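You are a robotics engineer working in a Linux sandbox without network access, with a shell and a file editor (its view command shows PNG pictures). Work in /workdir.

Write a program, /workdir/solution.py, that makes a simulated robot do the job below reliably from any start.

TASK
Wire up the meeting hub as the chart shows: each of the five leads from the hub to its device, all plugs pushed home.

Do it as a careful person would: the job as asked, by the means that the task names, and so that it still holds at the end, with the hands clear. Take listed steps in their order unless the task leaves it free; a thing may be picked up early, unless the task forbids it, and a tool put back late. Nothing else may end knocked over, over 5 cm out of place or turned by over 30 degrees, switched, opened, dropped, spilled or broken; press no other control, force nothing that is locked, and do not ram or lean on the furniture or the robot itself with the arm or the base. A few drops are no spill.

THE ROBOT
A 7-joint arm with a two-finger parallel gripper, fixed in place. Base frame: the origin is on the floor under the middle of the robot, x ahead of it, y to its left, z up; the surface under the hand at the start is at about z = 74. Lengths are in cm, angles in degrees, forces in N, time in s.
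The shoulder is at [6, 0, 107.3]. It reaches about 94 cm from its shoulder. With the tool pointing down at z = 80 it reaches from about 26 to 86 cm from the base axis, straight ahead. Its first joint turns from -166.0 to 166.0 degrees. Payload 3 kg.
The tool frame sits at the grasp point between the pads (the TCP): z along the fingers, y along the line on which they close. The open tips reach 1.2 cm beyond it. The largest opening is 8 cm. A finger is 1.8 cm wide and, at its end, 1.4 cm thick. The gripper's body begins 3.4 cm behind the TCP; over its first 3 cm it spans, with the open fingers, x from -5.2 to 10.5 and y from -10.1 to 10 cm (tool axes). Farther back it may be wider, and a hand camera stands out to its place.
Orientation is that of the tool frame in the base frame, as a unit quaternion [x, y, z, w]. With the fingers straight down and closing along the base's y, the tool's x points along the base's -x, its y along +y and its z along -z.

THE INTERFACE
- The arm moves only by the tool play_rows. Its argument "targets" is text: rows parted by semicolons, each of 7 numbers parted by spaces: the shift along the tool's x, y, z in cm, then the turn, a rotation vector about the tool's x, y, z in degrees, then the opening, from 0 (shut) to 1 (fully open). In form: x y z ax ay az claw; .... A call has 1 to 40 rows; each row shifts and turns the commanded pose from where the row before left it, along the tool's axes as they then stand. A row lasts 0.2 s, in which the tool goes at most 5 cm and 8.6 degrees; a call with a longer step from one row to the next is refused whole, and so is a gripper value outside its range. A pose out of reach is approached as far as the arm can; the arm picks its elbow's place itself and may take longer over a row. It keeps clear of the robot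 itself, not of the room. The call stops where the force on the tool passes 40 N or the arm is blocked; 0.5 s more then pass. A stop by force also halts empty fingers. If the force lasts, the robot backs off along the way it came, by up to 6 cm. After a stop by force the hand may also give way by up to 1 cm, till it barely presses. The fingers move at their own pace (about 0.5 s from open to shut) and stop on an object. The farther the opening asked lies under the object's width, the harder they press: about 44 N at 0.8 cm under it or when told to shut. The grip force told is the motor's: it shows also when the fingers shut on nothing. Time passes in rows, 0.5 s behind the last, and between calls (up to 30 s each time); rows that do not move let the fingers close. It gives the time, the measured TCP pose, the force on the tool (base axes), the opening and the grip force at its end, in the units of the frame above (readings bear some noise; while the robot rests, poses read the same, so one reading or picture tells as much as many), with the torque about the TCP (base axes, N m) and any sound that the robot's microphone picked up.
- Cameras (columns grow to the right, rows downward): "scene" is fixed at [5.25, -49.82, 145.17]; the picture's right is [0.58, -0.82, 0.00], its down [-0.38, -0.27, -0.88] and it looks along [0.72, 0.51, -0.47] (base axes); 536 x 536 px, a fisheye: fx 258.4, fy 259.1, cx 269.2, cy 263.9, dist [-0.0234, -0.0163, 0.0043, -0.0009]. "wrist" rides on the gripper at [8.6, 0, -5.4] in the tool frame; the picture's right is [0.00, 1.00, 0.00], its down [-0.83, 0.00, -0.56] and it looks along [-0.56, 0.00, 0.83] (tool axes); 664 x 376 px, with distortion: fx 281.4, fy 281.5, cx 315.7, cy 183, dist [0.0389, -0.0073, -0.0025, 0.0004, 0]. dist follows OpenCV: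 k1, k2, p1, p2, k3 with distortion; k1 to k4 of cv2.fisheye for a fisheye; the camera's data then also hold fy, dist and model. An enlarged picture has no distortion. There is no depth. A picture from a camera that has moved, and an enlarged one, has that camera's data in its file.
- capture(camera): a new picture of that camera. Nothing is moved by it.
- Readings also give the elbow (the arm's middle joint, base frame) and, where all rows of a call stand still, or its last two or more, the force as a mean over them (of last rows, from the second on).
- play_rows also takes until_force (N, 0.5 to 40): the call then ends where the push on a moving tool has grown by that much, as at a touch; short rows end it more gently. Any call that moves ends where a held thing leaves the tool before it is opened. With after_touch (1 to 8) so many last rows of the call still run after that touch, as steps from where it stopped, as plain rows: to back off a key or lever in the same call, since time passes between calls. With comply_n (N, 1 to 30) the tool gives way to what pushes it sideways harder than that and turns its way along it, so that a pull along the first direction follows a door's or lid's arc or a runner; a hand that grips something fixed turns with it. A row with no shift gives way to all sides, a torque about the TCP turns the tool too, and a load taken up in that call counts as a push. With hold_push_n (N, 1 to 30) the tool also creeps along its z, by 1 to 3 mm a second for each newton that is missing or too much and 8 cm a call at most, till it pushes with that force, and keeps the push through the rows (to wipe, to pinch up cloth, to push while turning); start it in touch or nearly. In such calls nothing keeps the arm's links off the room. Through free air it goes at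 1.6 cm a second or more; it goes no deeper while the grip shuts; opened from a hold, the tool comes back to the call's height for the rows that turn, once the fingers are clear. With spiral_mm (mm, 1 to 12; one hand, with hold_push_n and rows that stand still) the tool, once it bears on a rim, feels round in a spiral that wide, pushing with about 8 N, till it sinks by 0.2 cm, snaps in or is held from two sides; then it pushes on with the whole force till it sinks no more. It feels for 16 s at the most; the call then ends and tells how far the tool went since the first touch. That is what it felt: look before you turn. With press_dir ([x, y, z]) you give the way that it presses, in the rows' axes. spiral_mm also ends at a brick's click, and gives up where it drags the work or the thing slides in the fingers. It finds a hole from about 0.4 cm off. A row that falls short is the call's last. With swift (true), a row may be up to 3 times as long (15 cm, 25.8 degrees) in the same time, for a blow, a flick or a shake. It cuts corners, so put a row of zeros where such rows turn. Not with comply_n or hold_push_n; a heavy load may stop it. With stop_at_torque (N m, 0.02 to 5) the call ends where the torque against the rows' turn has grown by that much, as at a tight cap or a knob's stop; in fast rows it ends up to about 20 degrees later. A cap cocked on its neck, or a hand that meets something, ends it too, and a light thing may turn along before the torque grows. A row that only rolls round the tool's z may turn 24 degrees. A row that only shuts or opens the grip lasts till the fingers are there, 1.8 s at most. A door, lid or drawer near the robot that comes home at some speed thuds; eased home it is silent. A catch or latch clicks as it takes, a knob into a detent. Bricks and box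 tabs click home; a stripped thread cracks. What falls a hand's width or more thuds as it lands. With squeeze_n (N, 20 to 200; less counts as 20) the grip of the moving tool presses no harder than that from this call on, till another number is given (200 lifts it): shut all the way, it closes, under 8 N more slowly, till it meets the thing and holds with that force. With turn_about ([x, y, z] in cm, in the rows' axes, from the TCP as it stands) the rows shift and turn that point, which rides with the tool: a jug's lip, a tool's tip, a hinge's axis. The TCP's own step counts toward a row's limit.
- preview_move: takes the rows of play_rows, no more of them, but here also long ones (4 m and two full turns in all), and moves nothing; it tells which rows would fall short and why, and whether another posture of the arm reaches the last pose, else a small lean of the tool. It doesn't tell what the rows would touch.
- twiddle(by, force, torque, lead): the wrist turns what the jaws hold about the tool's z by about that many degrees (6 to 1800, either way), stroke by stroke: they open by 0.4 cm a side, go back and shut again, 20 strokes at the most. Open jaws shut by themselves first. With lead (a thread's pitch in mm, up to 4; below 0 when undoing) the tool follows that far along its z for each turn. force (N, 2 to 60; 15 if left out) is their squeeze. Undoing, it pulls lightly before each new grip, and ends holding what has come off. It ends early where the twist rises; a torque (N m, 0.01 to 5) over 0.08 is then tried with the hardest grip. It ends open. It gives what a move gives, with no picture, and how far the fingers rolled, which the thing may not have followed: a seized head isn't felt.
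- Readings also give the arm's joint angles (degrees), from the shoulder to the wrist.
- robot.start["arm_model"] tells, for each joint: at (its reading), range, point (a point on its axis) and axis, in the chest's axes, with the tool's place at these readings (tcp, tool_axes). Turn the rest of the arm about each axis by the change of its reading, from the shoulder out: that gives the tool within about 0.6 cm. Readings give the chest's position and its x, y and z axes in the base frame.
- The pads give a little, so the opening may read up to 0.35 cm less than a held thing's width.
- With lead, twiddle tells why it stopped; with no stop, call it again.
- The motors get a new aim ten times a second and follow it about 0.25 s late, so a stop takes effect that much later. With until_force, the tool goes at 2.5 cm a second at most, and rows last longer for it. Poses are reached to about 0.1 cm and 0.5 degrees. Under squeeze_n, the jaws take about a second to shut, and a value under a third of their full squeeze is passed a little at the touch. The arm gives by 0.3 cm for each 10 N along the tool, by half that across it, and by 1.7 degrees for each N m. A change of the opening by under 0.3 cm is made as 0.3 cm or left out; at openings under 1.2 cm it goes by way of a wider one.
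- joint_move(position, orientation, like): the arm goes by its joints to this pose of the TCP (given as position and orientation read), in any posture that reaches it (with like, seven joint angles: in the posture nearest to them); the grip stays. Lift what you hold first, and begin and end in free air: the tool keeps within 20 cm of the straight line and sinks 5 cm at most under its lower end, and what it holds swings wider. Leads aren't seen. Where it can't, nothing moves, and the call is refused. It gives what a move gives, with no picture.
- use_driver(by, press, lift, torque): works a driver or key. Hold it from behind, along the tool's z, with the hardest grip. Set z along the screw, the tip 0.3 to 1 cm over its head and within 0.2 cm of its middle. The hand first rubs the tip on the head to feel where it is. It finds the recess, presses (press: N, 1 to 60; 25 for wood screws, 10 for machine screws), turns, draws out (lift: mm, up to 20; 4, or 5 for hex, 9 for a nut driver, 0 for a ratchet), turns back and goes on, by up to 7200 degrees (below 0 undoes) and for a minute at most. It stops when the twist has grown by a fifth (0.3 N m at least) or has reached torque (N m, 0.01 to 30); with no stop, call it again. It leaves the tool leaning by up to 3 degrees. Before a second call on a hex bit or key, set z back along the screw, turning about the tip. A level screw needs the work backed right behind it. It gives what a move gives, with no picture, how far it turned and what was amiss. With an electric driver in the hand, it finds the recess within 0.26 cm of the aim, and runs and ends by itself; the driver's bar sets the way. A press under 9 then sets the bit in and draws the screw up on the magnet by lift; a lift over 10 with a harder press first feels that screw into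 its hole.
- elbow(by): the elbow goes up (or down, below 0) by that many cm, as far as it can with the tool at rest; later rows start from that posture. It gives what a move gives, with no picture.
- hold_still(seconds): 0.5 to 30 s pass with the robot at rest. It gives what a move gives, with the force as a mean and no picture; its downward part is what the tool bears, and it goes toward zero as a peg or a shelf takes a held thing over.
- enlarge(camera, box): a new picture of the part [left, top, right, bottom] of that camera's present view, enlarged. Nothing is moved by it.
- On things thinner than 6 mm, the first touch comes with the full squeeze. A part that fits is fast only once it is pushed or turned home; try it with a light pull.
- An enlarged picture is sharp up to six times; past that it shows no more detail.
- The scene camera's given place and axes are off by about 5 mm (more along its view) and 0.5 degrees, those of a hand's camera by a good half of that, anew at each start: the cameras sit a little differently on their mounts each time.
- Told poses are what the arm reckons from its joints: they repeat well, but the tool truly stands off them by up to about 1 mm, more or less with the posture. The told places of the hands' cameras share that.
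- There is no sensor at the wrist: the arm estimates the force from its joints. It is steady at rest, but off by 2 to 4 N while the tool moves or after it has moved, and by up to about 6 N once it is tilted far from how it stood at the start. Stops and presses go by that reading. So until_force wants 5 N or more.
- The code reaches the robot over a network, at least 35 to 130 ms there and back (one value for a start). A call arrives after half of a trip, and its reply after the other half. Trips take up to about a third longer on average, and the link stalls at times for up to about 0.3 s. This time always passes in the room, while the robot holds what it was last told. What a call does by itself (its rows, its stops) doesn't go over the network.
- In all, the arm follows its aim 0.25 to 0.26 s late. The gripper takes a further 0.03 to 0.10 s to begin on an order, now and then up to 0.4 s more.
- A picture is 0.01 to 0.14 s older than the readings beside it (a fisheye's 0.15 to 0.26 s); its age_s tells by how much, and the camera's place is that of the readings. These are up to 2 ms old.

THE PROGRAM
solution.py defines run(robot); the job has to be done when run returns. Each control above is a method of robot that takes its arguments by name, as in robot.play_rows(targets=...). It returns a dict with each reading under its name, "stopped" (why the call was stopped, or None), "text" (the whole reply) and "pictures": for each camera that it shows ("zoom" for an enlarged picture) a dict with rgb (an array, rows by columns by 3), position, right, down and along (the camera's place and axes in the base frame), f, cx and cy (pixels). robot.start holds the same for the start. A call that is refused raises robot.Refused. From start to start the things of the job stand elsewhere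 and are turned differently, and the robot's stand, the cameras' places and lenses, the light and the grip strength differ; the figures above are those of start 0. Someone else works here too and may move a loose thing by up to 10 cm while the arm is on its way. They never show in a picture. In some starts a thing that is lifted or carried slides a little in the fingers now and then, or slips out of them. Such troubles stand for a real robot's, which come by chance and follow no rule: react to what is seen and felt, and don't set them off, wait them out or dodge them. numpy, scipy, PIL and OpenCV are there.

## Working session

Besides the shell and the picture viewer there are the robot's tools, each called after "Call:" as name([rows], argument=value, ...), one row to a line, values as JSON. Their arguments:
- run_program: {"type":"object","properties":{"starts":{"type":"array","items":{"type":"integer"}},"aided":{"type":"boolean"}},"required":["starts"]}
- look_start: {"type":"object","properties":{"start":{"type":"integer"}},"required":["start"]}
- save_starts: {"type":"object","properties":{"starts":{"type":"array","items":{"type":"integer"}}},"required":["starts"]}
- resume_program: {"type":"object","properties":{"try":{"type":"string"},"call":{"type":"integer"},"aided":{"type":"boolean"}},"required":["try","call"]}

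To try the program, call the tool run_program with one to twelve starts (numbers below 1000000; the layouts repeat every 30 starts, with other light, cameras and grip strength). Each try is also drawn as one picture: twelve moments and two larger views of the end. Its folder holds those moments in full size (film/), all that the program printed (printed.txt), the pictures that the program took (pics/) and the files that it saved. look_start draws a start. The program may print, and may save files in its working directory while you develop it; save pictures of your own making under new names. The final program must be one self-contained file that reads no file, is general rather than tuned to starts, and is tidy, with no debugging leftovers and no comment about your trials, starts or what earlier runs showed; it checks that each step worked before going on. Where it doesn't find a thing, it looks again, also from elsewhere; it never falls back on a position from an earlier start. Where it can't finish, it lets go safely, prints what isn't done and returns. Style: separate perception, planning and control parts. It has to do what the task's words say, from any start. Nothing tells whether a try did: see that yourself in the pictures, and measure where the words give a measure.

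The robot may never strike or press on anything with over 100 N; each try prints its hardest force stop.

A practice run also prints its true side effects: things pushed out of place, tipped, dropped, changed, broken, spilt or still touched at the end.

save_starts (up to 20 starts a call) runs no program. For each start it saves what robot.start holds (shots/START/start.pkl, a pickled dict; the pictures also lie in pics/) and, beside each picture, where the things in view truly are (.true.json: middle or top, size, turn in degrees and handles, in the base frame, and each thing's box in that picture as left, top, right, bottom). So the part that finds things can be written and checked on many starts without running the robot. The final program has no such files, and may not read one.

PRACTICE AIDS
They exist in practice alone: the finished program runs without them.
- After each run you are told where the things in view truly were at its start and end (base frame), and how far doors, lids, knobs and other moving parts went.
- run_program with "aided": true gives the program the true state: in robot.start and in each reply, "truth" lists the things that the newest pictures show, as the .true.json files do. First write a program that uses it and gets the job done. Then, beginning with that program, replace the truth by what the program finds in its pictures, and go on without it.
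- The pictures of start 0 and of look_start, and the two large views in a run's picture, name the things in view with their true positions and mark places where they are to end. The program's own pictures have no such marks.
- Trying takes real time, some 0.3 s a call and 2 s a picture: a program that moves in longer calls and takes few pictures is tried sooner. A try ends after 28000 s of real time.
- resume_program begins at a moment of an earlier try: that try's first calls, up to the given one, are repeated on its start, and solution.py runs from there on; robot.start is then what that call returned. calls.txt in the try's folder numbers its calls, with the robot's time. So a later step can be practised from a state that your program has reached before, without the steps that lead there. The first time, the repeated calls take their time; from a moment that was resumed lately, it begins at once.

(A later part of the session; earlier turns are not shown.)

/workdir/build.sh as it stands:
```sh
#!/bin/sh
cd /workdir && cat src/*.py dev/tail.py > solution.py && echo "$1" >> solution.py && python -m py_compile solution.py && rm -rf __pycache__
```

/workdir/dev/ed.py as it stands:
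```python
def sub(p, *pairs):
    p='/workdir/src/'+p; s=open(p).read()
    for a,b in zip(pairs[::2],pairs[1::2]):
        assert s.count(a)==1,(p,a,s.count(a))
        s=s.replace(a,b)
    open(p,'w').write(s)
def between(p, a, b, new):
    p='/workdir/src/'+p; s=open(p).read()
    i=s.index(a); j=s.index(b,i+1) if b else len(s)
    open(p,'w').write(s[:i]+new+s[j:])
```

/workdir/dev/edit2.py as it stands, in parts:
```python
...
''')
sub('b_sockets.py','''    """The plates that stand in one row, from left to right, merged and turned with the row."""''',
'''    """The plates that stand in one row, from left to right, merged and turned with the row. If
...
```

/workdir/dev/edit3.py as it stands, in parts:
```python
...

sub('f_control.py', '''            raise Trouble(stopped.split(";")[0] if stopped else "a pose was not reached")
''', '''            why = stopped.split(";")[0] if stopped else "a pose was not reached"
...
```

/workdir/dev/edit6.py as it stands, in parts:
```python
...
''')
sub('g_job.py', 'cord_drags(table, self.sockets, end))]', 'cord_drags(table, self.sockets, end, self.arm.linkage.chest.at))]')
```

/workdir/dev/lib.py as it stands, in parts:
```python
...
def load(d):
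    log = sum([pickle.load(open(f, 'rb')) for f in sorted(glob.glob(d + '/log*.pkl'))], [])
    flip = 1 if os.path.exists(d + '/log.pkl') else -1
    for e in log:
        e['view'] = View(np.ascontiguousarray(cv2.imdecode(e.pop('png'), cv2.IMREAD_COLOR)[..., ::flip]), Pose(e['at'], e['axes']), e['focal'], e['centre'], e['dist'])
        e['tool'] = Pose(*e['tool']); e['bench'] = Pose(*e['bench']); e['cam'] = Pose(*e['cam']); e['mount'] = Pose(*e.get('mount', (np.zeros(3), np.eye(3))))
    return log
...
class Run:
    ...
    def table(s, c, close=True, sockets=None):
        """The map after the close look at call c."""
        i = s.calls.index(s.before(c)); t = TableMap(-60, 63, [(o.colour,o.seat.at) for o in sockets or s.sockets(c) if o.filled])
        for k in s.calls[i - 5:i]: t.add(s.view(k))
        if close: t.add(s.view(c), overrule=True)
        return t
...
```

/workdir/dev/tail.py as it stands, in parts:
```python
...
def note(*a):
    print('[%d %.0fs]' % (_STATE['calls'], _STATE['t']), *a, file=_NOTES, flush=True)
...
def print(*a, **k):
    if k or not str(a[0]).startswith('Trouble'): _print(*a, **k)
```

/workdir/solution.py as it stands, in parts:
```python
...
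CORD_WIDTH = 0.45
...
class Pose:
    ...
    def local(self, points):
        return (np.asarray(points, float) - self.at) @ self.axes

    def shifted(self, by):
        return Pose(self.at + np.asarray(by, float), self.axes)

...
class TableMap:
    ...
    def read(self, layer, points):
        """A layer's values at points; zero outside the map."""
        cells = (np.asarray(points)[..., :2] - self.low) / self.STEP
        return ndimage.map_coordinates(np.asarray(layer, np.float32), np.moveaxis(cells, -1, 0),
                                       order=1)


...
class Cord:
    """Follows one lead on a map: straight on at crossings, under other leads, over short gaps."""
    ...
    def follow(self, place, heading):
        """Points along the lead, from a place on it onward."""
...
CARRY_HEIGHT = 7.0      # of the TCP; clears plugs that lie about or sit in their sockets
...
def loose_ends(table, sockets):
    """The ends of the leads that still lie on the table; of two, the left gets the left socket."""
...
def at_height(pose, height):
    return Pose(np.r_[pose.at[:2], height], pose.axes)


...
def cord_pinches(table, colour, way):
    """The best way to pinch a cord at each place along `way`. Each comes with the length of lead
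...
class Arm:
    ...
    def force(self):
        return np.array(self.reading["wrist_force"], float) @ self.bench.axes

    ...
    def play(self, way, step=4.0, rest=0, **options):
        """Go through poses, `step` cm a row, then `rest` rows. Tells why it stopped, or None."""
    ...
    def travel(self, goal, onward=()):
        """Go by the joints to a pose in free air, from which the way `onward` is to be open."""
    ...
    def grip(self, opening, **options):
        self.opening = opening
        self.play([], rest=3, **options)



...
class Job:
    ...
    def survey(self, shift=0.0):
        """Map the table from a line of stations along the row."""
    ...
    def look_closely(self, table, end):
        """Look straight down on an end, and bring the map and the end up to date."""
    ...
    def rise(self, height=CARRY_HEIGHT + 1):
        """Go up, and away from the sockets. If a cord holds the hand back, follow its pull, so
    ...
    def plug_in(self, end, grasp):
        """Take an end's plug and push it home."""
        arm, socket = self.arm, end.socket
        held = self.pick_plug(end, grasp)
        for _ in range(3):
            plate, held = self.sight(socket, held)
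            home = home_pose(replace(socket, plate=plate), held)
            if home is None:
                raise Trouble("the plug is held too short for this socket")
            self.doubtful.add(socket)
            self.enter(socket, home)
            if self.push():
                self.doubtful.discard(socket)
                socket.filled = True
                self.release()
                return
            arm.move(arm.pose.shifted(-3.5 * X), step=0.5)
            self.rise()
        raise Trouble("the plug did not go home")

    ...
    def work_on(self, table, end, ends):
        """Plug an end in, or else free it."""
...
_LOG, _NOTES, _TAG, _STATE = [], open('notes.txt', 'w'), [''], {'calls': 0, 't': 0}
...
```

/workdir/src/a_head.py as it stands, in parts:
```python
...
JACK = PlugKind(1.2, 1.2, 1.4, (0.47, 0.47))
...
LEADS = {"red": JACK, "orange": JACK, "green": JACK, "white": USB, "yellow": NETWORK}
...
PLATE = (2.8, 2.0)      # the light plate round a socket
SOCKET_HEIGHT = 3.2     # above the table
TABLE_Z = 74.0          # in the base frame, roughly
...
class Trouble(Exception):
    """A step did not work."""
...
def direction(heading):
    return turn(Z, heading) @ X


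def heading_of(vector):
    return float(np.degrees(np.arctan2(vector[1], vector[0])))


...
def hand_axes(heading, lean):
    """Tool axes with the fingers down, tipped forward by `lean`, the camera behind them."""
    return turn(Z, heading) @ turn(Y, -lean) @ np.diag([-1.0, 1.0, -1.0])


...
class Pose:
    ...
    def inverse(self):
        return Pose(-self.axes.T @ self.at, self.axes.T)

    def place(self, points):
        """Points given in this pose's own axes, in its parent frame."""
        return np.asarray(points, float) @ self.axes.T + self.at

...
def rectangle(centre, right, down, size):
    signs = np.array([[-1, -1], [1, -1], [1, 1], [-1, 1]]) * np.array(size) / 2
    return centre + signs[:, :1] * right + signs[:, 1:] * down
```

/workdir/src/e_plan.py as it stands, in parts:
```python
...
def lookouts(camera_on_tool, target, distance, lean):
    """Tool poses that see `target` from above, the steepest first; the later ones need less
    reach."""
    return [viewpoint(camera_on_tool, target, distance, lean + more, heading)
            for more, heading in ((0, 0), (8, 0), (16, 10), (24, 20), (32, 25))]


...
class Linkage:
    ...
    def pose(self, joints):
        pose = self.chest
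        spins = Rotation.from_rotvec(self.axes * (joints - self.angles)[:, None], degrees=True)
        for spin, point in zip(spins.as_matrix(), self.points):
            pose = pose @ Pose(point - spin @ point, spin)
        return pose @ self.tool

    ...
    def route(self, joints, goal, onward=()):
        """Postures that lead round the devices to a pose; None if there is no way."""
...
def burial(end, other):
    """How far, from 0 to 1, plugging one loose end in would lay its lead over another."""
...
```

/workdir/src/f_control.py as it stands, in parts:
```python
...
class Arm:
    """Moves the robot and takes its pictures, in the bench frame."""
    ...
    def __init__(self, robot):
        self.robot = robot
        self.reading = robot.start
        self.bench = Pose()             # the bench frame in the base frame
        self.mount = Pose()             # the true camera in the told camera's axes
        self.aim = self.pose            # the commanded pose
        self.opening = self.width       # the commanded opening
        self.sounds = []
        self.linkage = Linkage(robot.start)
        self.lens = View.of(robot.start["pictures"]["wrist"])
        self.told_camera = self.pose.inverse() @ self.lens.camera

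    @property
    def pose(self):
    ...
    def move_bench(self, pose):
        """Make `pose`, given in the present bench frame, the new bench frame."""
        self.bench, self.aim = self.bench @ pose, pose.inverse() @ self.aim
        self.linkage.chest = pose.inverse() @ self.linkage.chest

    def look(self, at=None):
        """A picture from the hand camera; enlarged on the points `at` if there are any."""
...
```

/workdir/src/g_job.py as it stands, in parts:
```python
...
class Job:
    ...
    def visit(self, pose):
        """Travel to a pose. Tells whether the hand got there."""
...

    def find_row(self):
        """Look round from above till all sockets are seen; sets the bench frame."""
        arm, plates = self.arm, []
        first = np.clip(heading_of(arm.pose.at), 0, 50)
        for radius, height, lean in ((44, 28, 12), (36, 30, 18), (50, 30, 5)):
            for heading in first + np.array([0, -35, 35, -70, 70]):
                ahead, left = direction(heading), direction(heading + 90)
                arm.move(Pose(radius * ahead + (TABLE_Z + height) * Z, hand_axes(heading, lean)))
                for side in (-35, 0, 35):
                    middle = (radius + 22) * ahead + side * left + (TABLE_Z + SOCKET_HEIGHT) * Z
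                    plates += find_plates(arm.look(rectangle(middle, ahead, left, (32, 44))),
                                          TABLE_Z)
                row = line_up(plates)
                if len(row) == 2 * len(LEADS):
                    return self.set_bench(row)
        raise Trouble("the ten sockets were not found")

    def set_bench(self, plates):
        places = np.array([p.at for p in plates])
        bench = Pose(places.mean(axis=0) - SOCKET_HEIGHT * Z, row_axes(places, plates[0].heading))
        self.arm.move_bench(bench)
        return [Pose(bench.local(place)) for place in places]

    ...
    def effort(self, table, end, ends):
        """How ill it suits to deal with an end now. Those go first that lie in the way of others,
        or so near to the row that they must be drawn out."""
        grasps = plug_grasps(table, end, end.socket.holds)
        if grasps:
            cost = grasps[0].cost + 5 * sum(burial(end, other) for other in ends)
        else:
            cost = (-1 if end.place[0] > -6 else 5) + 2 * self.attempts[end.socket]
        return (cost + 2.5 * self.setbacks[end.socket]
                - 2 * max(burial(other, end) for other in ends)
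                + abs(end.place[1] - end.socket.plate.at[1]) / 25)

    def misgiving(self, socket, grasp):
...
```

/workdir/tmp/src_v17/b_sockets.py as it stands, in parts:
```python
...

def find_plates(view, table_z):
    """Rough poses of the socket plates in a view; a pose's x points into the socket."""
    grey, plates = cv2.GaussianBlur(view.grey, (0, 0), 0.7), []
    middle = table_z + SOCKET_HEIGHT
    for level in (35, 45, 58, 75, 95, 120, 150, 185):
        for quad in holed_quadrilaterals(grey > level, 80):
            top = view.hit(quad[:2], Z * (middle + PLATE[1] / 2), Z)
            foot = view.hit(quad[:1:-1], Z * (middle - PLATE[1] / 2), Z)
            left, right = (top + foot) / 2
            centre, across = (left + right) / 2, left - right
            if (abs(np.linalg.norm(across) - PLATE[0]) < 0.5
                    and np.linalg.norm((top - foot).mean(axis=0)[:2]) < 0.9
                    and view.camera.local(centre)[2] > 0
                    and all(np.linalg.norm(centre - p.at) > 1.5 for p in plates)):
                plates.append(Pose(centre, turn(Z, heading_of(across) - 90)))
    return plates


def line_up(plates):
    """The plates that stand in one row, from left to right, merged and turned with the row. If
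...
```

```bash
cd /workdir && rm -rf tmp/src_v18 && cp -r src tmp/src_v18 && cd dev && timeout 100 python - <<'E'
from ed import *
between('g_job.py','    def find_row(self):','    def set_bench(','''    def glimpse_row(self):
        """Look round from above till some socket plates are seen in a line."""
        arm, plates = self.arm, []
        first = np.clip(heading_of(arm.pose.at), 0, 50)
        for (radius, height, lean), swing in product(((44, 28, 12), (39, 30, 18), (54, 30, 5)),
                                                     (0, 35, -35, 70, -70)):
            ahead, left = direction(first + swing), direction(first + swing + 90)
            if not self.visit(Pose(radius * ahead + height * Z, hand_axes(first + swing, lean))):
                continue
            for side in (-35, 0, 35):
                middle = (radius + 22) * ahead + side * left + SOCKET_HEIGHT * Z
                plates += find_plates(arm.look(rectangle(middle, ahead, left, (32, 44))))
            row = line_up(plates)
            if len(row) >= len(LEADS):
                return row
        raise Trouble("the sockets were not found")

    def find_row(self):
        """Go along the row both ways till all sockets are seen; sets the bench frame."""
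        arm, plates = self.arm, self.set_bench(self.glimpse_row())
        for distance, lean in ((32, 8), (26, 15), (36, 0)):
            for step in (16, -16):
                middle = np.array([0, step / 2, SOCKET_HEIGHT])
                while any(abs(p.at[1] - middle[1]) < 13 for p in line_up(plates)):
                    if any(map(self.visit, lookouts(arm.camera_on_tool, middle, distance, lean))):
                        plates += find_plates(arm.look(rectangle(middle, Y, Z, (46, 14))))
                    middle = middle + step * Y
            row = line_up(plates)
            note('row', len(row), len(plates))
            if len(row) == 2 * len(LEADS):
                return self.set_bench(row)
        raise Trouble("not all ten sockets were found")

''')
sub('b_sockets.py','def find_plates(view, table_z):','def find_plates(view):',
'''    middle = table_z + SOCKET_HEIGHT
''','','Z * (middle + PLATE[1] / 2)','Z * (SOCKET_HEIGHT + PLATE[1] / 2)','Z * (middle - PLATE[1] / 2)','Z * (SOCKET_HEIGHT - PLATE[1] / 2)') if False else None
E
grep -n "table_z + SOCKET\|middle + PLATE\|middle - PLATE\|def find_plates" ../src/*.py
```

```text
../src/b_sockets.py:30:def find_plates(view, table_z):
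../src/b_sockets.py:33:    middle = table_z + SOCKET_HEIGHT
../src/b_sockets.py:36:            top = view.hit(quad[:2], Z * (middle + PLATE[1] / 2), Z)
../src/b_sockets.py:37:            foot = view.hit(quad[:1:-1], Z * (middle - PLATE[1] / 2), Z)
```

```bash
cd /workdir/dev && timeout 100 python - <<'E'
from ed import *
sub('b_sockets.py','def find_plates(view, table_z):','def find_plates(view):',
'''    middle = table_z + SOCKET_HEIGHT
''','','Z * (middle + PLATE[1] / 2)','Z * (SOCKET_HEIGHT + PLATE[1] / 2)','Z * (middle - PLATE[1] / 2)','Z * (SOCKET_HEIGHT - PLATE[1] / 2)')
sub('g_job.py','''        for distance, lean in ((32, 8), (26, 15), (36, 0)):
            for step in (16, -16):
                middle = np.array([0, step / 2, SOCKET_HEIGHT])
                while any(abs(p.at[1] - middle[1]) < 13 for p in line_up(plates)):
                    if any(map(self.visit, lookouts(arm.camera_on_tool, middle, distance, lean))):
                        plates += find_plates(arm.look(rectangle(middle, Y, Z, (46, 14))))
                    middle = middle + step * Y
''','''        for distance, lean in ((32, 8), (26, 15), (36, 0)):
            for outward in (Y, -Y):
                middle = 8 * outward + SOCKET_HEIGHT * Z
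                while any((middle - plate.at) @ outward < 12 for plate in line_up(plates)):
                    if any(map(self.visit, lookouts(arm.camera_on_tool, middle, distance, lean))):
                        plates += find_plates(arm.look(rectangle(middle, Y, Z, (46, 14))))
                    middle = middle + 16 * outward
''',
'''        return (cost + 2.5 * self.setbacks[end.socket]
                - 2 * max(burial(other, end) for other in ends)
                + abs(end.place[1] - end.socket.plate.at[1]) / 25)
''','''        begun = any(s.filled for s in self.sockets if s.colour == end.socket.colour)
        journey = abs(end.place[1] - end.socket.plate.at[1]) / 25
        return (cost + 2.5 * self.setbacks[end.socket] - (end.socket.kind is not JACK)
                - 2 * max(burial(other, end) for other in ends) + (-journey if begun else journey))
''','''        or so near to the row that they must be drawn out."""''','''        lie so near to the row that they must be drawn out, must not roll over, or belong to a
        lead that is already stretched across the table."""''')
sub('f_control.py','''        self.told_camera = self.pose.inverse() @ self.lens.camera
''','''        self.told_camera = self.pose.inverse() @ self.lens.camera
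        self.move_bench(Pose(TABLE_Z * Z))
''')
E
cat first.py; timeout 300 python - <<'E'
from lib import *
import time
# routes of the glimpse stations from each start posture
for s in (0,4,9,17,19,25,28):
    st=pickle.load(open('/workdir/shots/%d/start.pkl'%s,'rb'))
    class R: start=st
    arm=Arm(R); j=arm.joints; first=np.clip(heading_of(arm.pose.at),0,50); out=[]
    for (radius,height,lean),swing in product(((44, 28, 12), (39, 30, 18), (54, 30, 5)),(0, 35, -35, 70, -70)):
        r=arm.linkage.route(j,Pose(radius*direction(first+swing)+height*Z,hand_axes(first+swing,lean)))
        out.append(len(r) if r else 0)
        if r: j=r[-1]
    print(s,out)
E
```

```text
# first survey maps of some runs
from lib import *
ims=[];names=[]
for s in sys.argv[1].split():
    r=Run(s); l=[l for l in r.notes if ' END ' in l][int(sys.argv[2])]; c=int(l[1:].split()[0])
    ims.append(cv2.resize(draw_map(r.table(c)),None,fx=0.6,fy=0.6,interpolation=cv2.INTER_AREA)); names.append('%s@%d'%(s,c))
mont(ims,'/workdir/tmp/m.png',2,names)
0 [1, 1, 2, 1, 1, 4, 1, 3, 1, 1, 2, 1, 2, 4, 1]
4 [1, 1, 3, 1, 1, 2, 1, 1, 1, 1, 2, 1, 4, 4, 1]
9 [1, 1, 3, 1, 1, 2, 1, 1, 1, 1, 2, 1, 4, 4, 1]
17 [2, 1, 2, 1, 1, 4, 1, 3, 1, 1, 2, 1, 2, 4, 1]
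19 [1, 1, 3, 1, 1, 3, 1, 1, 1, 1, 2, 1, 4, 4, 1]
25 [2, 1, 2, 1, 1, 4, 1, 3, 1, 1, 2, 1, 2, 4, 1]
28 [1, 1, 3, 1, 1, 2, 1, 1, 1, 1, 2, 1, 4, 4, 1]
```

```bash
cd /workdir && cat > dev/x_roll.py <<'E'

def _plug_truth(job, colour, place):
    job.arm.robot.capture(camera='scene')
    out = []
    for th in _STATE.get('truth') or []:
        if th['name'] == colour + ' plug':
            p = job.arm.bench.local(th['centre'])
            if np.linalg.norm(p[:2] - place[:2]) < 5: out.append((p.round(2).tolist(), th['foot_top_z'], th['yaw'], th['size']))
    return out
def _roll(self, colour, on_hub, sign, watch):
    arm = self.arm
    table = self.survey(); ends = loose_ends(table, self.sockets)
    end = next(e for e in ends if e.socket.colour == colour and e.socket.on_hub == on_hub)
    end = self.look_closely(table, end)
    note('END', end.socket, end.place.round(1), end.plug and round(end.plug.heading), ''.join('01'[s.filled] for s in self.sockets))
    way = Cord(table, colour).follow(end.place, end.plug.heading + 180)
    pinch, length, toward = next(p for p in cord_pinches(table, colour, way) if p[1] > 4.5)
    side = sign * direction(toward + 90); stroke = np.pi * CORD_WIDTH * side
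    start = pinch.pose.shifted(-stroke / 4 + 0.7 * side)
    arm.travel(at_height(start, CARRY_HEIGHT), [start]); arm.grip(0)
    arm.play([start.shifted(0.9 * Z)], step=0.5, rest=1, until_force=7)
    arm.play([start.shifted(-0.5 * Z)], step=0.12, until_force=6)
    note('pressed', length, (arm.pose.at - start.at).round(2), arm.force.round(1), _plug_truth(self, colour, end.place))
    n = 6 if watch else 1
    for k in range(n):
        arm.play([arm.aim.shifted(stroke / n)], step=0.1, hold_push_n=6); arm.aim = at_height(arm.aim, arm.pose.at[2])
        note('stroke', (arm.pose.at - start.at).round(2), arm.force.round(1), _plug_truth(self, colour, end.place))
    self.rise()
    note('after', _plug_truth(self, colour, end.place))
    table = self.survey(); ends = loose_ends(table, self.sockets)
    end = next(e for e in ends if e.socket.colour == colour and e.socket.on_hub == on_hub)
    self.work_on(table, end, ends)
    note('filled', end.socket.filled)
    return end.socket.filled
def _wire(self):
    for colour, on_hub in (('yellow', False), ('white', False)):
        if not _roll(self, colour, on_hub, 1, True):
            _roll(self, colour, on_hub, -1, False)
Job.wire_up = _wire
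E
./build.sh "$(cat dev/x_roll.py)" && sed -i 's/        for _ in range(3):\n            plate, held/XX/' solution.py && python - <<'E'
s=open('/workdir/solution.py').read()
a="        for _ in range(3):\n            plate, held"
assert a in s
open('/workdir/solution.py','w').write(s.replace(a,a.replace('3','1')))
E
```

```text
(no output)
```

Call:
run_program(starts=[252,0,1], aided=true)

```text
start 252: the program ran to its end; ended at 338 s after 263 calls; force stops 0; side effects: none; picture: runs/019_start252/film.png
truly, at the start (base frame, cm): green lead middle [16.0, 56.6, 74.3]; red lead middle [5.4, 71.6, 74.3]; orange lead middle [38.4, 34.8, 74.3]; orange plug middle [51.8, 41.9, 74.6], turned -41.0 degrees; white lead middle [31.3, 42.1, 74.3]; yellow lead middle [51.9, 21.6, 74.3]; yellow plug middle [65.1, 28.9, 74.6], turned -82.0 degrees; yellow plug middle [66.6, 18.0, 74.6], turned -82.0 degrees
truly, at the end (base frame, cm): green lead middle [16.0, 56.6, 74.3]; red lead middle [5.4, 71.6, 74.3]; orange lead middle [38.5, 34.7, 74.3]; white lead middle [48.1, 34.3, 75.1]; white plug middle [68.3, 33.0, 77.2], turned -45.0 degrees; yellow lead middle [59.9, 19.4, 74.9]; yellow plug middle [65.1, 28.9, 74.6], turned -82.0 degrees; yellow plug middle [76.4, 25.2, 77.2], turned -45.0 degrees; sticky note pad middle [89.9, 41.9, 74.5], turned -41.0 degrees; wiring chart middle [69.3, 66.3, 87.3], turned -43.0 degrees; sticky note pad middle [97.7, 34.1, 74.5], turned -52.0 degrees; sticky note pad middle [97.0, 49.0, 74.5], turned -48.0 degrees
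Not done: the green lead at its device, the red lead at its device, the green lead at the hub, the red lead at the hub, the orange lead at the hub, the white lead at the hub, the yellow lead at the hub, the orange lead at its device.

start 0: the program ran to its end; ended at 287 s after 214 calls; force stops 0; side effects: none; picture: runs/019_start0/film.png
truly, at the start (base frame, cm): green lead middle [42.4, 36.7, 74.3]; green plug middle [56.7, 42.0, 74.6], turned -91.0 degrees; green plug middle [56.4, 31.0, 74.6], turned -91.0 degrees; red lead middle [47.8, 48.8, 74.3]; red plug middle [60.0, 57.6, 74.6], turned -74.0 degrees; red plug middle [63.0, 47.0, 74.6], turned -76.0 degrees; orange lead middle [37.2, 14.2, 74.3]; orange plug middle [51.0, 20.3, 74.6], turned -88.0 degrees; orange plug middle [51.5, 9.3, 74.6], turned -88.0 degrees; white lead middle [43.9, 29.2, 74.2]; white plug middle [56.8, 36.8, 74.5], turned -81.0 degrees; white plug middle [58.4, 25.9, 74.5], turned -81.0 degrees; yellow lead middle [36.8, -6.7, 74.3]; yellow plug middle [49.9, 0.9, 74.6], turned -81.0 degrees; yellow plug middle [51.6, -9.9, 74.6], turned -81.0 degrees
truly, at the end (base frame, cm): green lead middle [42.6, 35.8, 74.3]; red lead middle [47.8, 48.8, 74.3]; orange lead middle [37.2, 14.2, 74.3]; white lead middle [51.3, 10.1, 75.4]; white plug middle [61.6, -10.0, 77.2], turned -90.0 degrees; yellow lead middle [43.6, -14.6, 74.9]; yellow plug middle [61.8, -21.2, 77.2], turned -90.0 degrees; sticky note pad middle [83.2, -19.0, 74.5], turned -86.0 degrees; sticky note pad middle [83.2, -30.0, 74.5], turned -97.0 degrees; sticky note pad middle [93.2, -19.0, 74.5], turned -93.0 degrees
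Not done: the green lead at its device, the red lead at its device, the green lead at the hub, the red lead at the hub, the orange lead at the hub, the white lead at the hub, the yellow lead at the hub, the orange lead at its device.

start 1: the program ran to its end; ended at 284 s after 222 calls; force stops 0; side effects: none; picture: runs/019_start1/film.png
truly, at the start (base frame, cm): green lead middle [50.6, 31.8, 74.3]; green plug middle [65.4, 29.0, 74.6], turned -122.0 degrees; green plug middle [59.6, 19.6, 74.6], turned -122.0 degrees; red lead middle [42.4, 40.6, 74.3]; red plug middle [57.1, 44.0, 74.6], turned -98.0 degrees; red plug middle [55.5, 33.2, 74.6], turned -98.0 degrees; orange lead middle [44.2, -14.6, 74.3]; orange plug middle [56.4, -5.6, 74.6], turned -75.0 degrees; orange plug middle [59.3, -16.2, 74.6], turned -75.0 degrees; white lead middle [50.4, 11.4, 74.2]; white plug middle [65.3, 10.7, 74.5], turned -114.0 degrees; white plug middle [60.8, 0.7, 74.5], turned -114.0 degrees; yellow lead middle [43.7, -18.3, 74.4]; yellow plug middle [57.2, -11.5, 74.6], turned -85.0 degrees; yellow plug middle [58.2, -22.4, 74.6], turned -85.0 degrees
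truly, at the end (base frame, cm): green lead middle [50.6, 31.8, 74.3]; red lead middle [42.4, 40.6, 74.3]; orange lead middle [44.2, -14.6, 74.3]; orange plug middle [56.4, -5.6, 74.6], turned -75.0 degrees; orange plug middle [59.3, -16.2, 74.6], turned -75.0 degrees; white lead middle [55.0, -9.4, 75.0]; white plug middle [66.6, -25.0, 77.2], turned -91.0 degrees; yellow lead middle [49.6, -27.2, 75.0]; yellow plug middle [57.3, -11.5, 74.6], turned -65.0 degrees; yellow plug middle [66.8, -36.2, 77.2], turned -90.0 degrees; sticky note pad middle [88.2, -34.0, 74.5], turned -86.0 degrees; wiring chart middle [92.5, -4.8, 87.3], turned -89.0 degrees; sticky note pad middle [88.2, -45.0, 74.5], turned -97.0 degrees; sticky note pad middle [98.2, -34.0, 74.5], turned -93.0 degrees
Not done: the green lead at its device, the red lead at its device, the green lead at the hub, the red lead at the hub, the orange lead at the hub, the white lead at the hub, the yellow lead at the hub, the orange lead at its device.
```

```bash
cd /workdir; for s in 252 0 1; do echo == $s; grep -v "push\|plate\|fit\|chart" runs/019_start$s/notes.txt | cut -c1-170; done
```

```text
== 252
[21 17s] row 10 38
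[38 38s] mount 40 [ 0.17 -0.39  0.72] [-0.37 -0.18  0.24] 0.018
[59 53s] bench [50.37 53.02 73.96] 44.97 [9.000e-02 7.881e+01 7.000e-02]
[77 74s] END the yellow lead at its device [-13.4 -36.2   0.6] -37 0000000000
[82 82s] pressed 4.7 [ 0.02 -0.02  0.47] [-0.1 -1.5  4.3] [([-13.34, -36.18, 1.04], [73.8, 76.2], -83.0, [1.5, 1.3, 5.3])]
[84 84s] stroke [0.08 0.11 0.48] [-0.9 -3.3  6.6] [([-13.34, -36.18, 1.04], [73.8, 76.3], -85.0, [1.5, 1.3, 5.3])]
[86 85s] stroke [0.28 0.33 0.46] [-1.8 -1.3  5.6] [([-13.41, -36.1, 1.04], [73.8, 76.2], -89.0, [1.5, 1.3, 5.3])]
[88 86s] stroke [0.37 0.52 0.47] [-1.6 -2.5  4.2] [([-13.34, -36.03, 1.04], [73.8, 76.2], -90.0, [1.5, 1.3, 5.3])]
[90 87s] stroke [0.52 0.64 0.43] [-2.5 -3.3  7.1] [([-13.27, -35.96, 1.14], [73.7, 76.4], -92.0, [1.5, 1.3, 5.3])]
[92 88s] stroke [0.64 0.78 0.44] [-3.2 -3.2  6.2] [([-13.2, -35.89, 1.14], [73.7, 76.4], -94.0, [1.5, 1.3, 5.3])]
[94 90s] stroke [0.79 1.01 0.43] [-4.3 -3.7  5.6] [([-12.92, -35.47, 1.14], [73.7, 76.4], -90.0, [1.5, 1.3, 5.3])]
[96 93s] after [([-12.64, -35.33, 0.64], [74.0, 75.3], -85.0, [1.5, 1.3, 5.3])]
[112 111s] END the yellow lead at its device [-12.8 -35.3   0.6] -40 0000000000
[112 111s] step plug_in 0.0 0.0 open 3.1 gap 0.0 back 1 Hold(lean=28, setback=2.85, cost=0.0) [-13.8 -34.5   1.5] None 0
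[118 124s] grip 1.4 [0.04 0.03 0.06] [-0.8 -0.8  0.9] [31.4, 43.2, -11.9, 123.7, 3.0, -13.0, 15.8]
[128 137s] held [ 0.11  0.06 -0.14] [ 0.8 -0.2  0.2] 1.4
[131 144s] in [-0.38 -0.04  0.01] [ 0.6 -2.1  1.4] [] [-0.2, 51.7, 20.2, 99.4, 1.3, 7.1, -36.8]
[137 152s] filled True
[151 168s] END the white lead at its device [-9.3 -2.7  0.5] -9 0000000001
[156 178s] pressed 4.7 [0.07 0.02 0.45] [-0.1 -0.6  3.8] [([-9.47, -2.73, 0.74], [73.8, 75.6], -55.0, [1.7, 1.0, 4.9])]
[158 179s] stroke [0.09 0.18 0.42] [-1.1 -1.5  5.1] [([-9.47, -2.73, 0.84], [73.8, 75.8], -57.0, [1.7, 1.0, 4.9])]
[160 180s] stroke [0.12 0.38 0.46] [-0.7 -2.4  6. ] [([-9.4, -2.66, 0.84], [73.8, 75.8], -59.0, [1.7, 1.0, 4.9])]
[162 181s] stroke [0.14 0.56 0.43] [ 0.4 -2.2  6.6] [([-9.4, -2.52, 0.84], [73.8, 75.8], -61.0, [1.7, 1.0, 4.9])]
[164 182s] stroke [0.2  0.79 0.44] [-0.6 -4.   7.3] [([-9.4, -2.37, 0.84], [73.8, 75.8], -62.0, [1.7, 1.0, 4.9])]
[166 184s] stroke [0.24 1.08 0.43] [-2.7 -4.1  7.8] [([-9.4, -2.09, 0.84], [73.8, 75.8], -63.0, [1.7, 1.0, 4.9])]
[168 185s] stroke [0.26 1.27 0.47] [-2.  -3.3  6.8] [([-9.33, -1.88, 0.84], [73.8, 75.7], -63.0, [1.7, 1.0, 4.9])]
[170 188s] after [([-9.26, -1.81, 0.54], [74.0, 75.0], -57.0, [1.7, 1.0, 4.9])]
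[185 204s] END the white lead at its device [-9.2 -1.8  0.5] -12 0000000001
[185 204s] step move_plug 3.1 0.1 open 2.8 gap 0.0 back 1 Hold(lean=0, setback=1.5, cost=0.0) [-9.2 -1.8  1.2] None 0
[191 215s] grip 1.6 [ 0.   -0.02  0.07] [-1.3 -2.1  1.8] [49.1, 39.3, 0.1, 113.9, -0.1, 26.7, 16.0]
[199 234s] filled False
[214 252s] END the white lead at its device [-14.8  -5.6   0.5] -9 0000000001
[219 261s] pressed 4.7 [0.06 0.06 0.42] [-3.  -2.   5.8] [([-14.91, -5.63, 0.74], [73.9, 75.6], -56.0, [1.7, 1.0, 4.9])]
[221 265s] stroke [-0.19 -1.21  0.46] [-0.9  0.4  6.6] [([-15.12, -6.55, 0.84], [73.8, 75.7], -49.0, [1.7, 1.0, 4.9])]
[223 268s] after [([-15.12, -6.97, 0.54], [74.0, 75.0], -60.0, [1.7, 1.0, 4.9])]
[238 286s] END the white lead at its device [-15.1  -6.9   0.5] -15 0000000001
[238 286s] step plug_in 3.4 2.0 open 3.3 gap 0.5 back 1 Hold(lean=28, setback=2.85, cost=0.0) [-16.4  -6.6   1.9] None 0
[244 298s] grip 1.56 [-0.01  0.    0.01] [ 0.1 -0.1  3.2] [62.4, 36.6, -13.0, 141.5, 8.8, -23.4, 15.3]
[253 313s] held [ 0.07  0.04 -0.11] [-0.1 -0.2 -0.3] 1.56
[256 321s] in [-0.42 -0.02 -0.05] [-0.6 -1.   0. ] [] [10.8, 45.3, 16.3, 111.0, -0.7, -0.7, -24.3]
[261 328s] filled True
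[263 338s] wall 411 cpu 17
== 0
[17 15s] row 10 35
[35 39s] mount 40 [ 0.08  0.02 -0.14] [-0.15 -0.01  0.13] 0.008
[55 56s] bench [63.07 16.88 74.01] -0.07 [7.000e-02 7.872e+01 5.000e-02]
[73 77s] END the yellow lead at its device [-11.6 -26.8   0.6] 9 0000000000
[78 87s] pressed 4.7 [0.02 0.02 0.43] [ 0.2 -0.3  2.4] [([-11.53, -26.79, 0.99], [73.8, 76.2], -81.0, [1.5, 1.3, 5.3])]
[80 88s] stroke [0.02 0.18 0.38] [ 1.  -2.5  6.8] [([-11.53, -26.79, 0.99], [73.8, 76.3], -83.0, [1.5, 1.3, 5.3])]
[82 90s] stroke [-0.02  0.37  0.37] [-0.3 -1.7  6. ] [([-11.53, -26.79, 0.99], [73.8, 76.3], -86.0, [1.5, 1.3, 5.3])]
[84 91s] stroke [-0.02  0.58  0.37] [-0.3 -3.9  5.9] [([-11.53, -26.69, 0.99], [73.8, 76.3], -88.0, [1.5, 1.3, 5.3])]
[86 92s] stroke [-0.05  0.82  0.38] [ 0.9 -4.6  4. ] [([-11.53, -26.59, 0.99], [73.8, 76.2], -90.0, [1.5, 1.3, 5.3])]
[88 94s] stroke [-0.08  1.12  0.36] [ 1.  -4.   4.4] [([-11.64, -26.09, 0.99], [73.8, 76.2], -87.0, [1.5, 1.3, 5.3])]
[90 95s] stroke [-0.14  1.28  0.36] [ 1.  -3.8  5.5] [([-11.64, -25.89, 0.99], [73.8, 76.3], -87.0, [1.5, 1.3, 5.3])]
[92 98s] after [([-11.64, -25.69, 0.59], [74.0, 75.3], -83.0, [1.5, 1.3, 5.3])]
[108 117s] END the yellow lead at its device [-11.7 -25.7   0.6] 7 0000000000
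[108 117s] step plug_in 0.0 0.0 open 3.1 gap 0.0 back 1 Hold(lean=28, setback=2.85, cost=0.0) [-13.1 -25.9   1.5] None 0
[114 131s] grip 1.4 [-0.04 -0.01  0.02] [1.6 0.5 2.2] [15.2, 28.5, -20.5, 137.9, 134.5, 18.6, -140.0]
[122 146s] held [ 0.03  0.05 -0.11] [ 0.2 -4.2  0.2] 1.4
[125 153s] in [-0.45  0.   -0.01] [ 5.1  0.7 -0.2] [] [-44.7, 35.8, 19.1, 132.3, -8.4, -8.3, -22.5]
[132 163s] filled True
[145 178s] END the white lead at its device [-4.5  9.1  0.5] 9 0000000001
[154 191s] pressed 4.7 [0.05 0.04 0.38] [-0.6  0.5  3.2] [([-4.68, 9.01, 0.79], [73.8, 75.7], -81.0, [1.7, 1.0, 4.9])]
[156 193s] stroke [0.04 0.09 0.36] [ 0.6 -2.2  7. ] [([-4.68, 9.01, 0.79], [73.8, 75.8], -82.0, [1.7, 1.0, 4.9])]
[158 194s] stroke [-0.01  0.39  0.38] [ 1.1 -2.6  4.7] [([-4.68, 9.11, 0.79], [73.8, 75.8], -87.0, [1.7, 1.0, 4.9])]
[160 195s] stroke [0.   0.59 0.35] [ 0.7 -4.3  6. ] [([-4.68, 9.21, 0.79], [73.8, 75.8], -90.0, [1.7, 1.0, 4.9])]
[162 197s] stroke [-0.02  0.79  0.37] [ 0.8 -4.   6.3] [([-4.78, 9.31, 0.79], [73.8, 75.8], -92.0, [1.7, 1.0, 4.9])]
[164 198s] stroke [-0.14  1.05  0.39] [ 1.3 -4.2  5. ] [([-4.88, 9.51, 0.79], [73.8, 75.8], -93.0, [1.7, 1.0, 4.9])]
[166 199s] stroke [-0.18  1.33  0.38] [ 1.7 -3.6  5.7] [([-4.88, 10.01, 0.79], [73.8, 75.8], -87.0, [1.7, 1.0, 4.9])]
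[168 203s] after [([-4.88, 10.11, 0.49], [74.0, 75.0], -84.0, [1.7, 1.0, 4.9])]
[183 221s] END the white lead at its device [-4.7 10.2  0.5] 6 0000000001
[183 221s] step plug_in 0.0 0.0 open 3.3 gap 0.0 back 1 Hold(lean=28, setback=2.85, cost=0.0) [-6.1 10.   1.5] None 0
[192 237s] grip 1.6 [-0.01 -0.09  0.01] [0.8 2.5 0.6] [52.4, 41.6, -20.2, 131.4, 7.2, -15.1, 26.3]
[201 259s] held [-0.04  0.06 -0.1 ] [ 0.1 -0.6  0.2] 1.6
[206 269s] in [-0.36  0.02 -0.05] [ 1.6  0.8 -1.1] [] [-22.0, 33.1, 8.2, 139.2, -8.1, -18.9, -7.7]
[212 277s] filled True
[214 287s] wall 356 cpu 13
== 1
[26 22s] row 10 40
[43 44s] mount 40 [ 0.05 -0.2   0.67] [-0.02  0.18  0.29] 0.006
[63 59s] bench [68.16  1.93 74.09] 0.02 [1.00e-01 7.88e+01 5.00e-02]
[81 82s] END the yellow lead at its device [-10.  -24.4   0.6] 5 0000000000
[86 92s] pressed 4.7 [ 0.03 -0.02  0.41] [0.  0.6 2.9] [([-10.07, -24.33, 0.91], [73.8, 76.2], -85.0, [1.5, 1.3, 5.3])]
[88 93s] stroke [0.01 0.15 0.39] [ 0.7 -0.9  4.1] [([-10.07, -24.33, 0.91], [73.8, 76.2], -87.0, [1.5, 1.3, 5.3])]
[90 94s] stroke [0.01 0.4  0.37] [-0.7 -1.8  6.2] [([-10.07, -24.33, 0.91], [73.8, 76.3], -90.0, [1.5, 1.3, 5.3])]
[92 96s] stroke [0.   0.58 0.38] [-1.  -2.2  5.8] [([-10.07, -24.23, 1.01], [73.7, 76.4], -92.0, [1.5, 1.3, 5.3])]
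[94 97s] stroke [-0.07  0.88  0.37] [-0.2 -2.5  6.6] [([-10.17, -24.13, 1.01], [73.7, 76.4], -95.0, [1.5, 1.3, 5.3])]
[96 98s] stroke [-0.1   1.09  0.37] [-2.  -1.8  6.2] [([-10.17, -23.63, 1.01], [73.7, 76.4], -92.0, [1.5, 1.3, 5.3])]
[98 100s] stroke [-0.09  1.3   0.4 ] [ 1.2 -3.2  6.3] [([-10.17, -23.53, 1.01], [73.7, 76.4], -92.0, [1.5, 1.3, 5.3])]
[100 103s] after [([-10.07, -23.23, 0.51], [74.0, 75.3], -87.0, [1.5, 1.3, 5.3])]
[114 119s] END the yellow lead at its device [-10.1 -23.3   0.6] 3 0000000000
[114 119s] step plug_in 0.0 0.0 open 3.1 gap 0.0 back 1 Hold(lean=28, setback=2.85, cost=0.0) [-11.5 -23.3   1.5] None 0
[120 132s] grip 1.4 [ 0.07 -0.01  0.  ] [0.1 0.2 0.1] [-52.4, 40.6, 23.7, 135.8, -7.9, -16.1, -31.7]
[131 147s] held [ 0.05 -0.04 -0.03] [ 0.3 -0.4 -0.1] 1.4
[134 155s] in [-0.58 -0.07 -0.01] [ 2.3 -0.7 -0.3] [] [-56.8, 48.3, 25.0, 108.3, 0.8, 5.2, -43.8]
[141 164s] filled True
[155 180s] END the white lead at its device [-7.2 -1.3  0.5] -24 0000000001
[162 191s] pressed 4.7 [0.04 0.01 0.36] [-1.5  0.7  6. ] [([-7.46, -1.23, 0.61], [73.8, 75.6], -114.0, [1.7, 1.0, 4.9])]
[164 193s] stroke [0.1  0.23 0.39] [-1.7 -2.   5. ] [([-7.46, -1.23, 0.71], [73.8, 75.8], -118.0, [1.7, 1.0, 4.9])]
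[166 194s] stroke [0.19 0.38 0.37] [-1.7 -2.4  7.5] [([-7.36, -1.13, 0.71], [73.8, 75.8], -120.0, [1.7, 1.0, 4.9])]
[168 195s] stroke [0.27 0.55 0.38] [-2.3 -1.5  7.1] [([-7.36, -1.13, 0.71], [73.8, 75.8], -123.0, [1.7, 1.0, 4.9])]
[170 197s] stroke [0.36 0.74 0.38] [-0.9 -3.7  5.1] [([-7.36, -0.93, 0.71], [73.8, 75.8], -126.0, [1.7, 1.0, 4.9])]
[172 198s] stroke [0.47 0.96 0.38] [-2.6 -4.   6.4] [([-7.26, -0.83, 0.71], [73.8, 75.8], -128.0, [1.7, 1.0, 4.9])]
[174 199s] stroke [0.68 1.23 0.37] [-1.6 -2.6  6.7] [([-6.96, -0.33, 0.71], [73.8, 75.8], -121.0, [1.7, 1.0, 4.9])]
[176 203s] after [([-6.86, -0.23, 0.41], [74.0, 75.0], -118.0, [1.7, 1.0, 4.9])]
[191 222s] END the white lead at its device [-6.6 -0.3  0.5] -27 0000000001
[191 222s] step plug_in 0.0 0.0 open 3.3 gap 0.0 back 1 Hold(lean=28, setback=2.85, cost=0.0) [-7.8  0.4  1.5] None 0
[200 238s] grip 1.6 [-0.01  0.06 -0.02] [ 0.7 -0.8  1.9] [36.3, 41.1, -26.7, 136.8, 9.6, -15.3, 36.2]
[211 258s] held [-0.04 -0.05 -0.04] [-0.2 -0.5 -0.2] 1.6
[214 266s] in [-0.43 -0.04 -0.04] [-0.2  0.7  2. ] [] [-47.3, 42.4, 21.8, 120.5, -7.0, -4.3, -26.7]
[220 274s] filled True
[222 284s] wall 352 cpu 13
```

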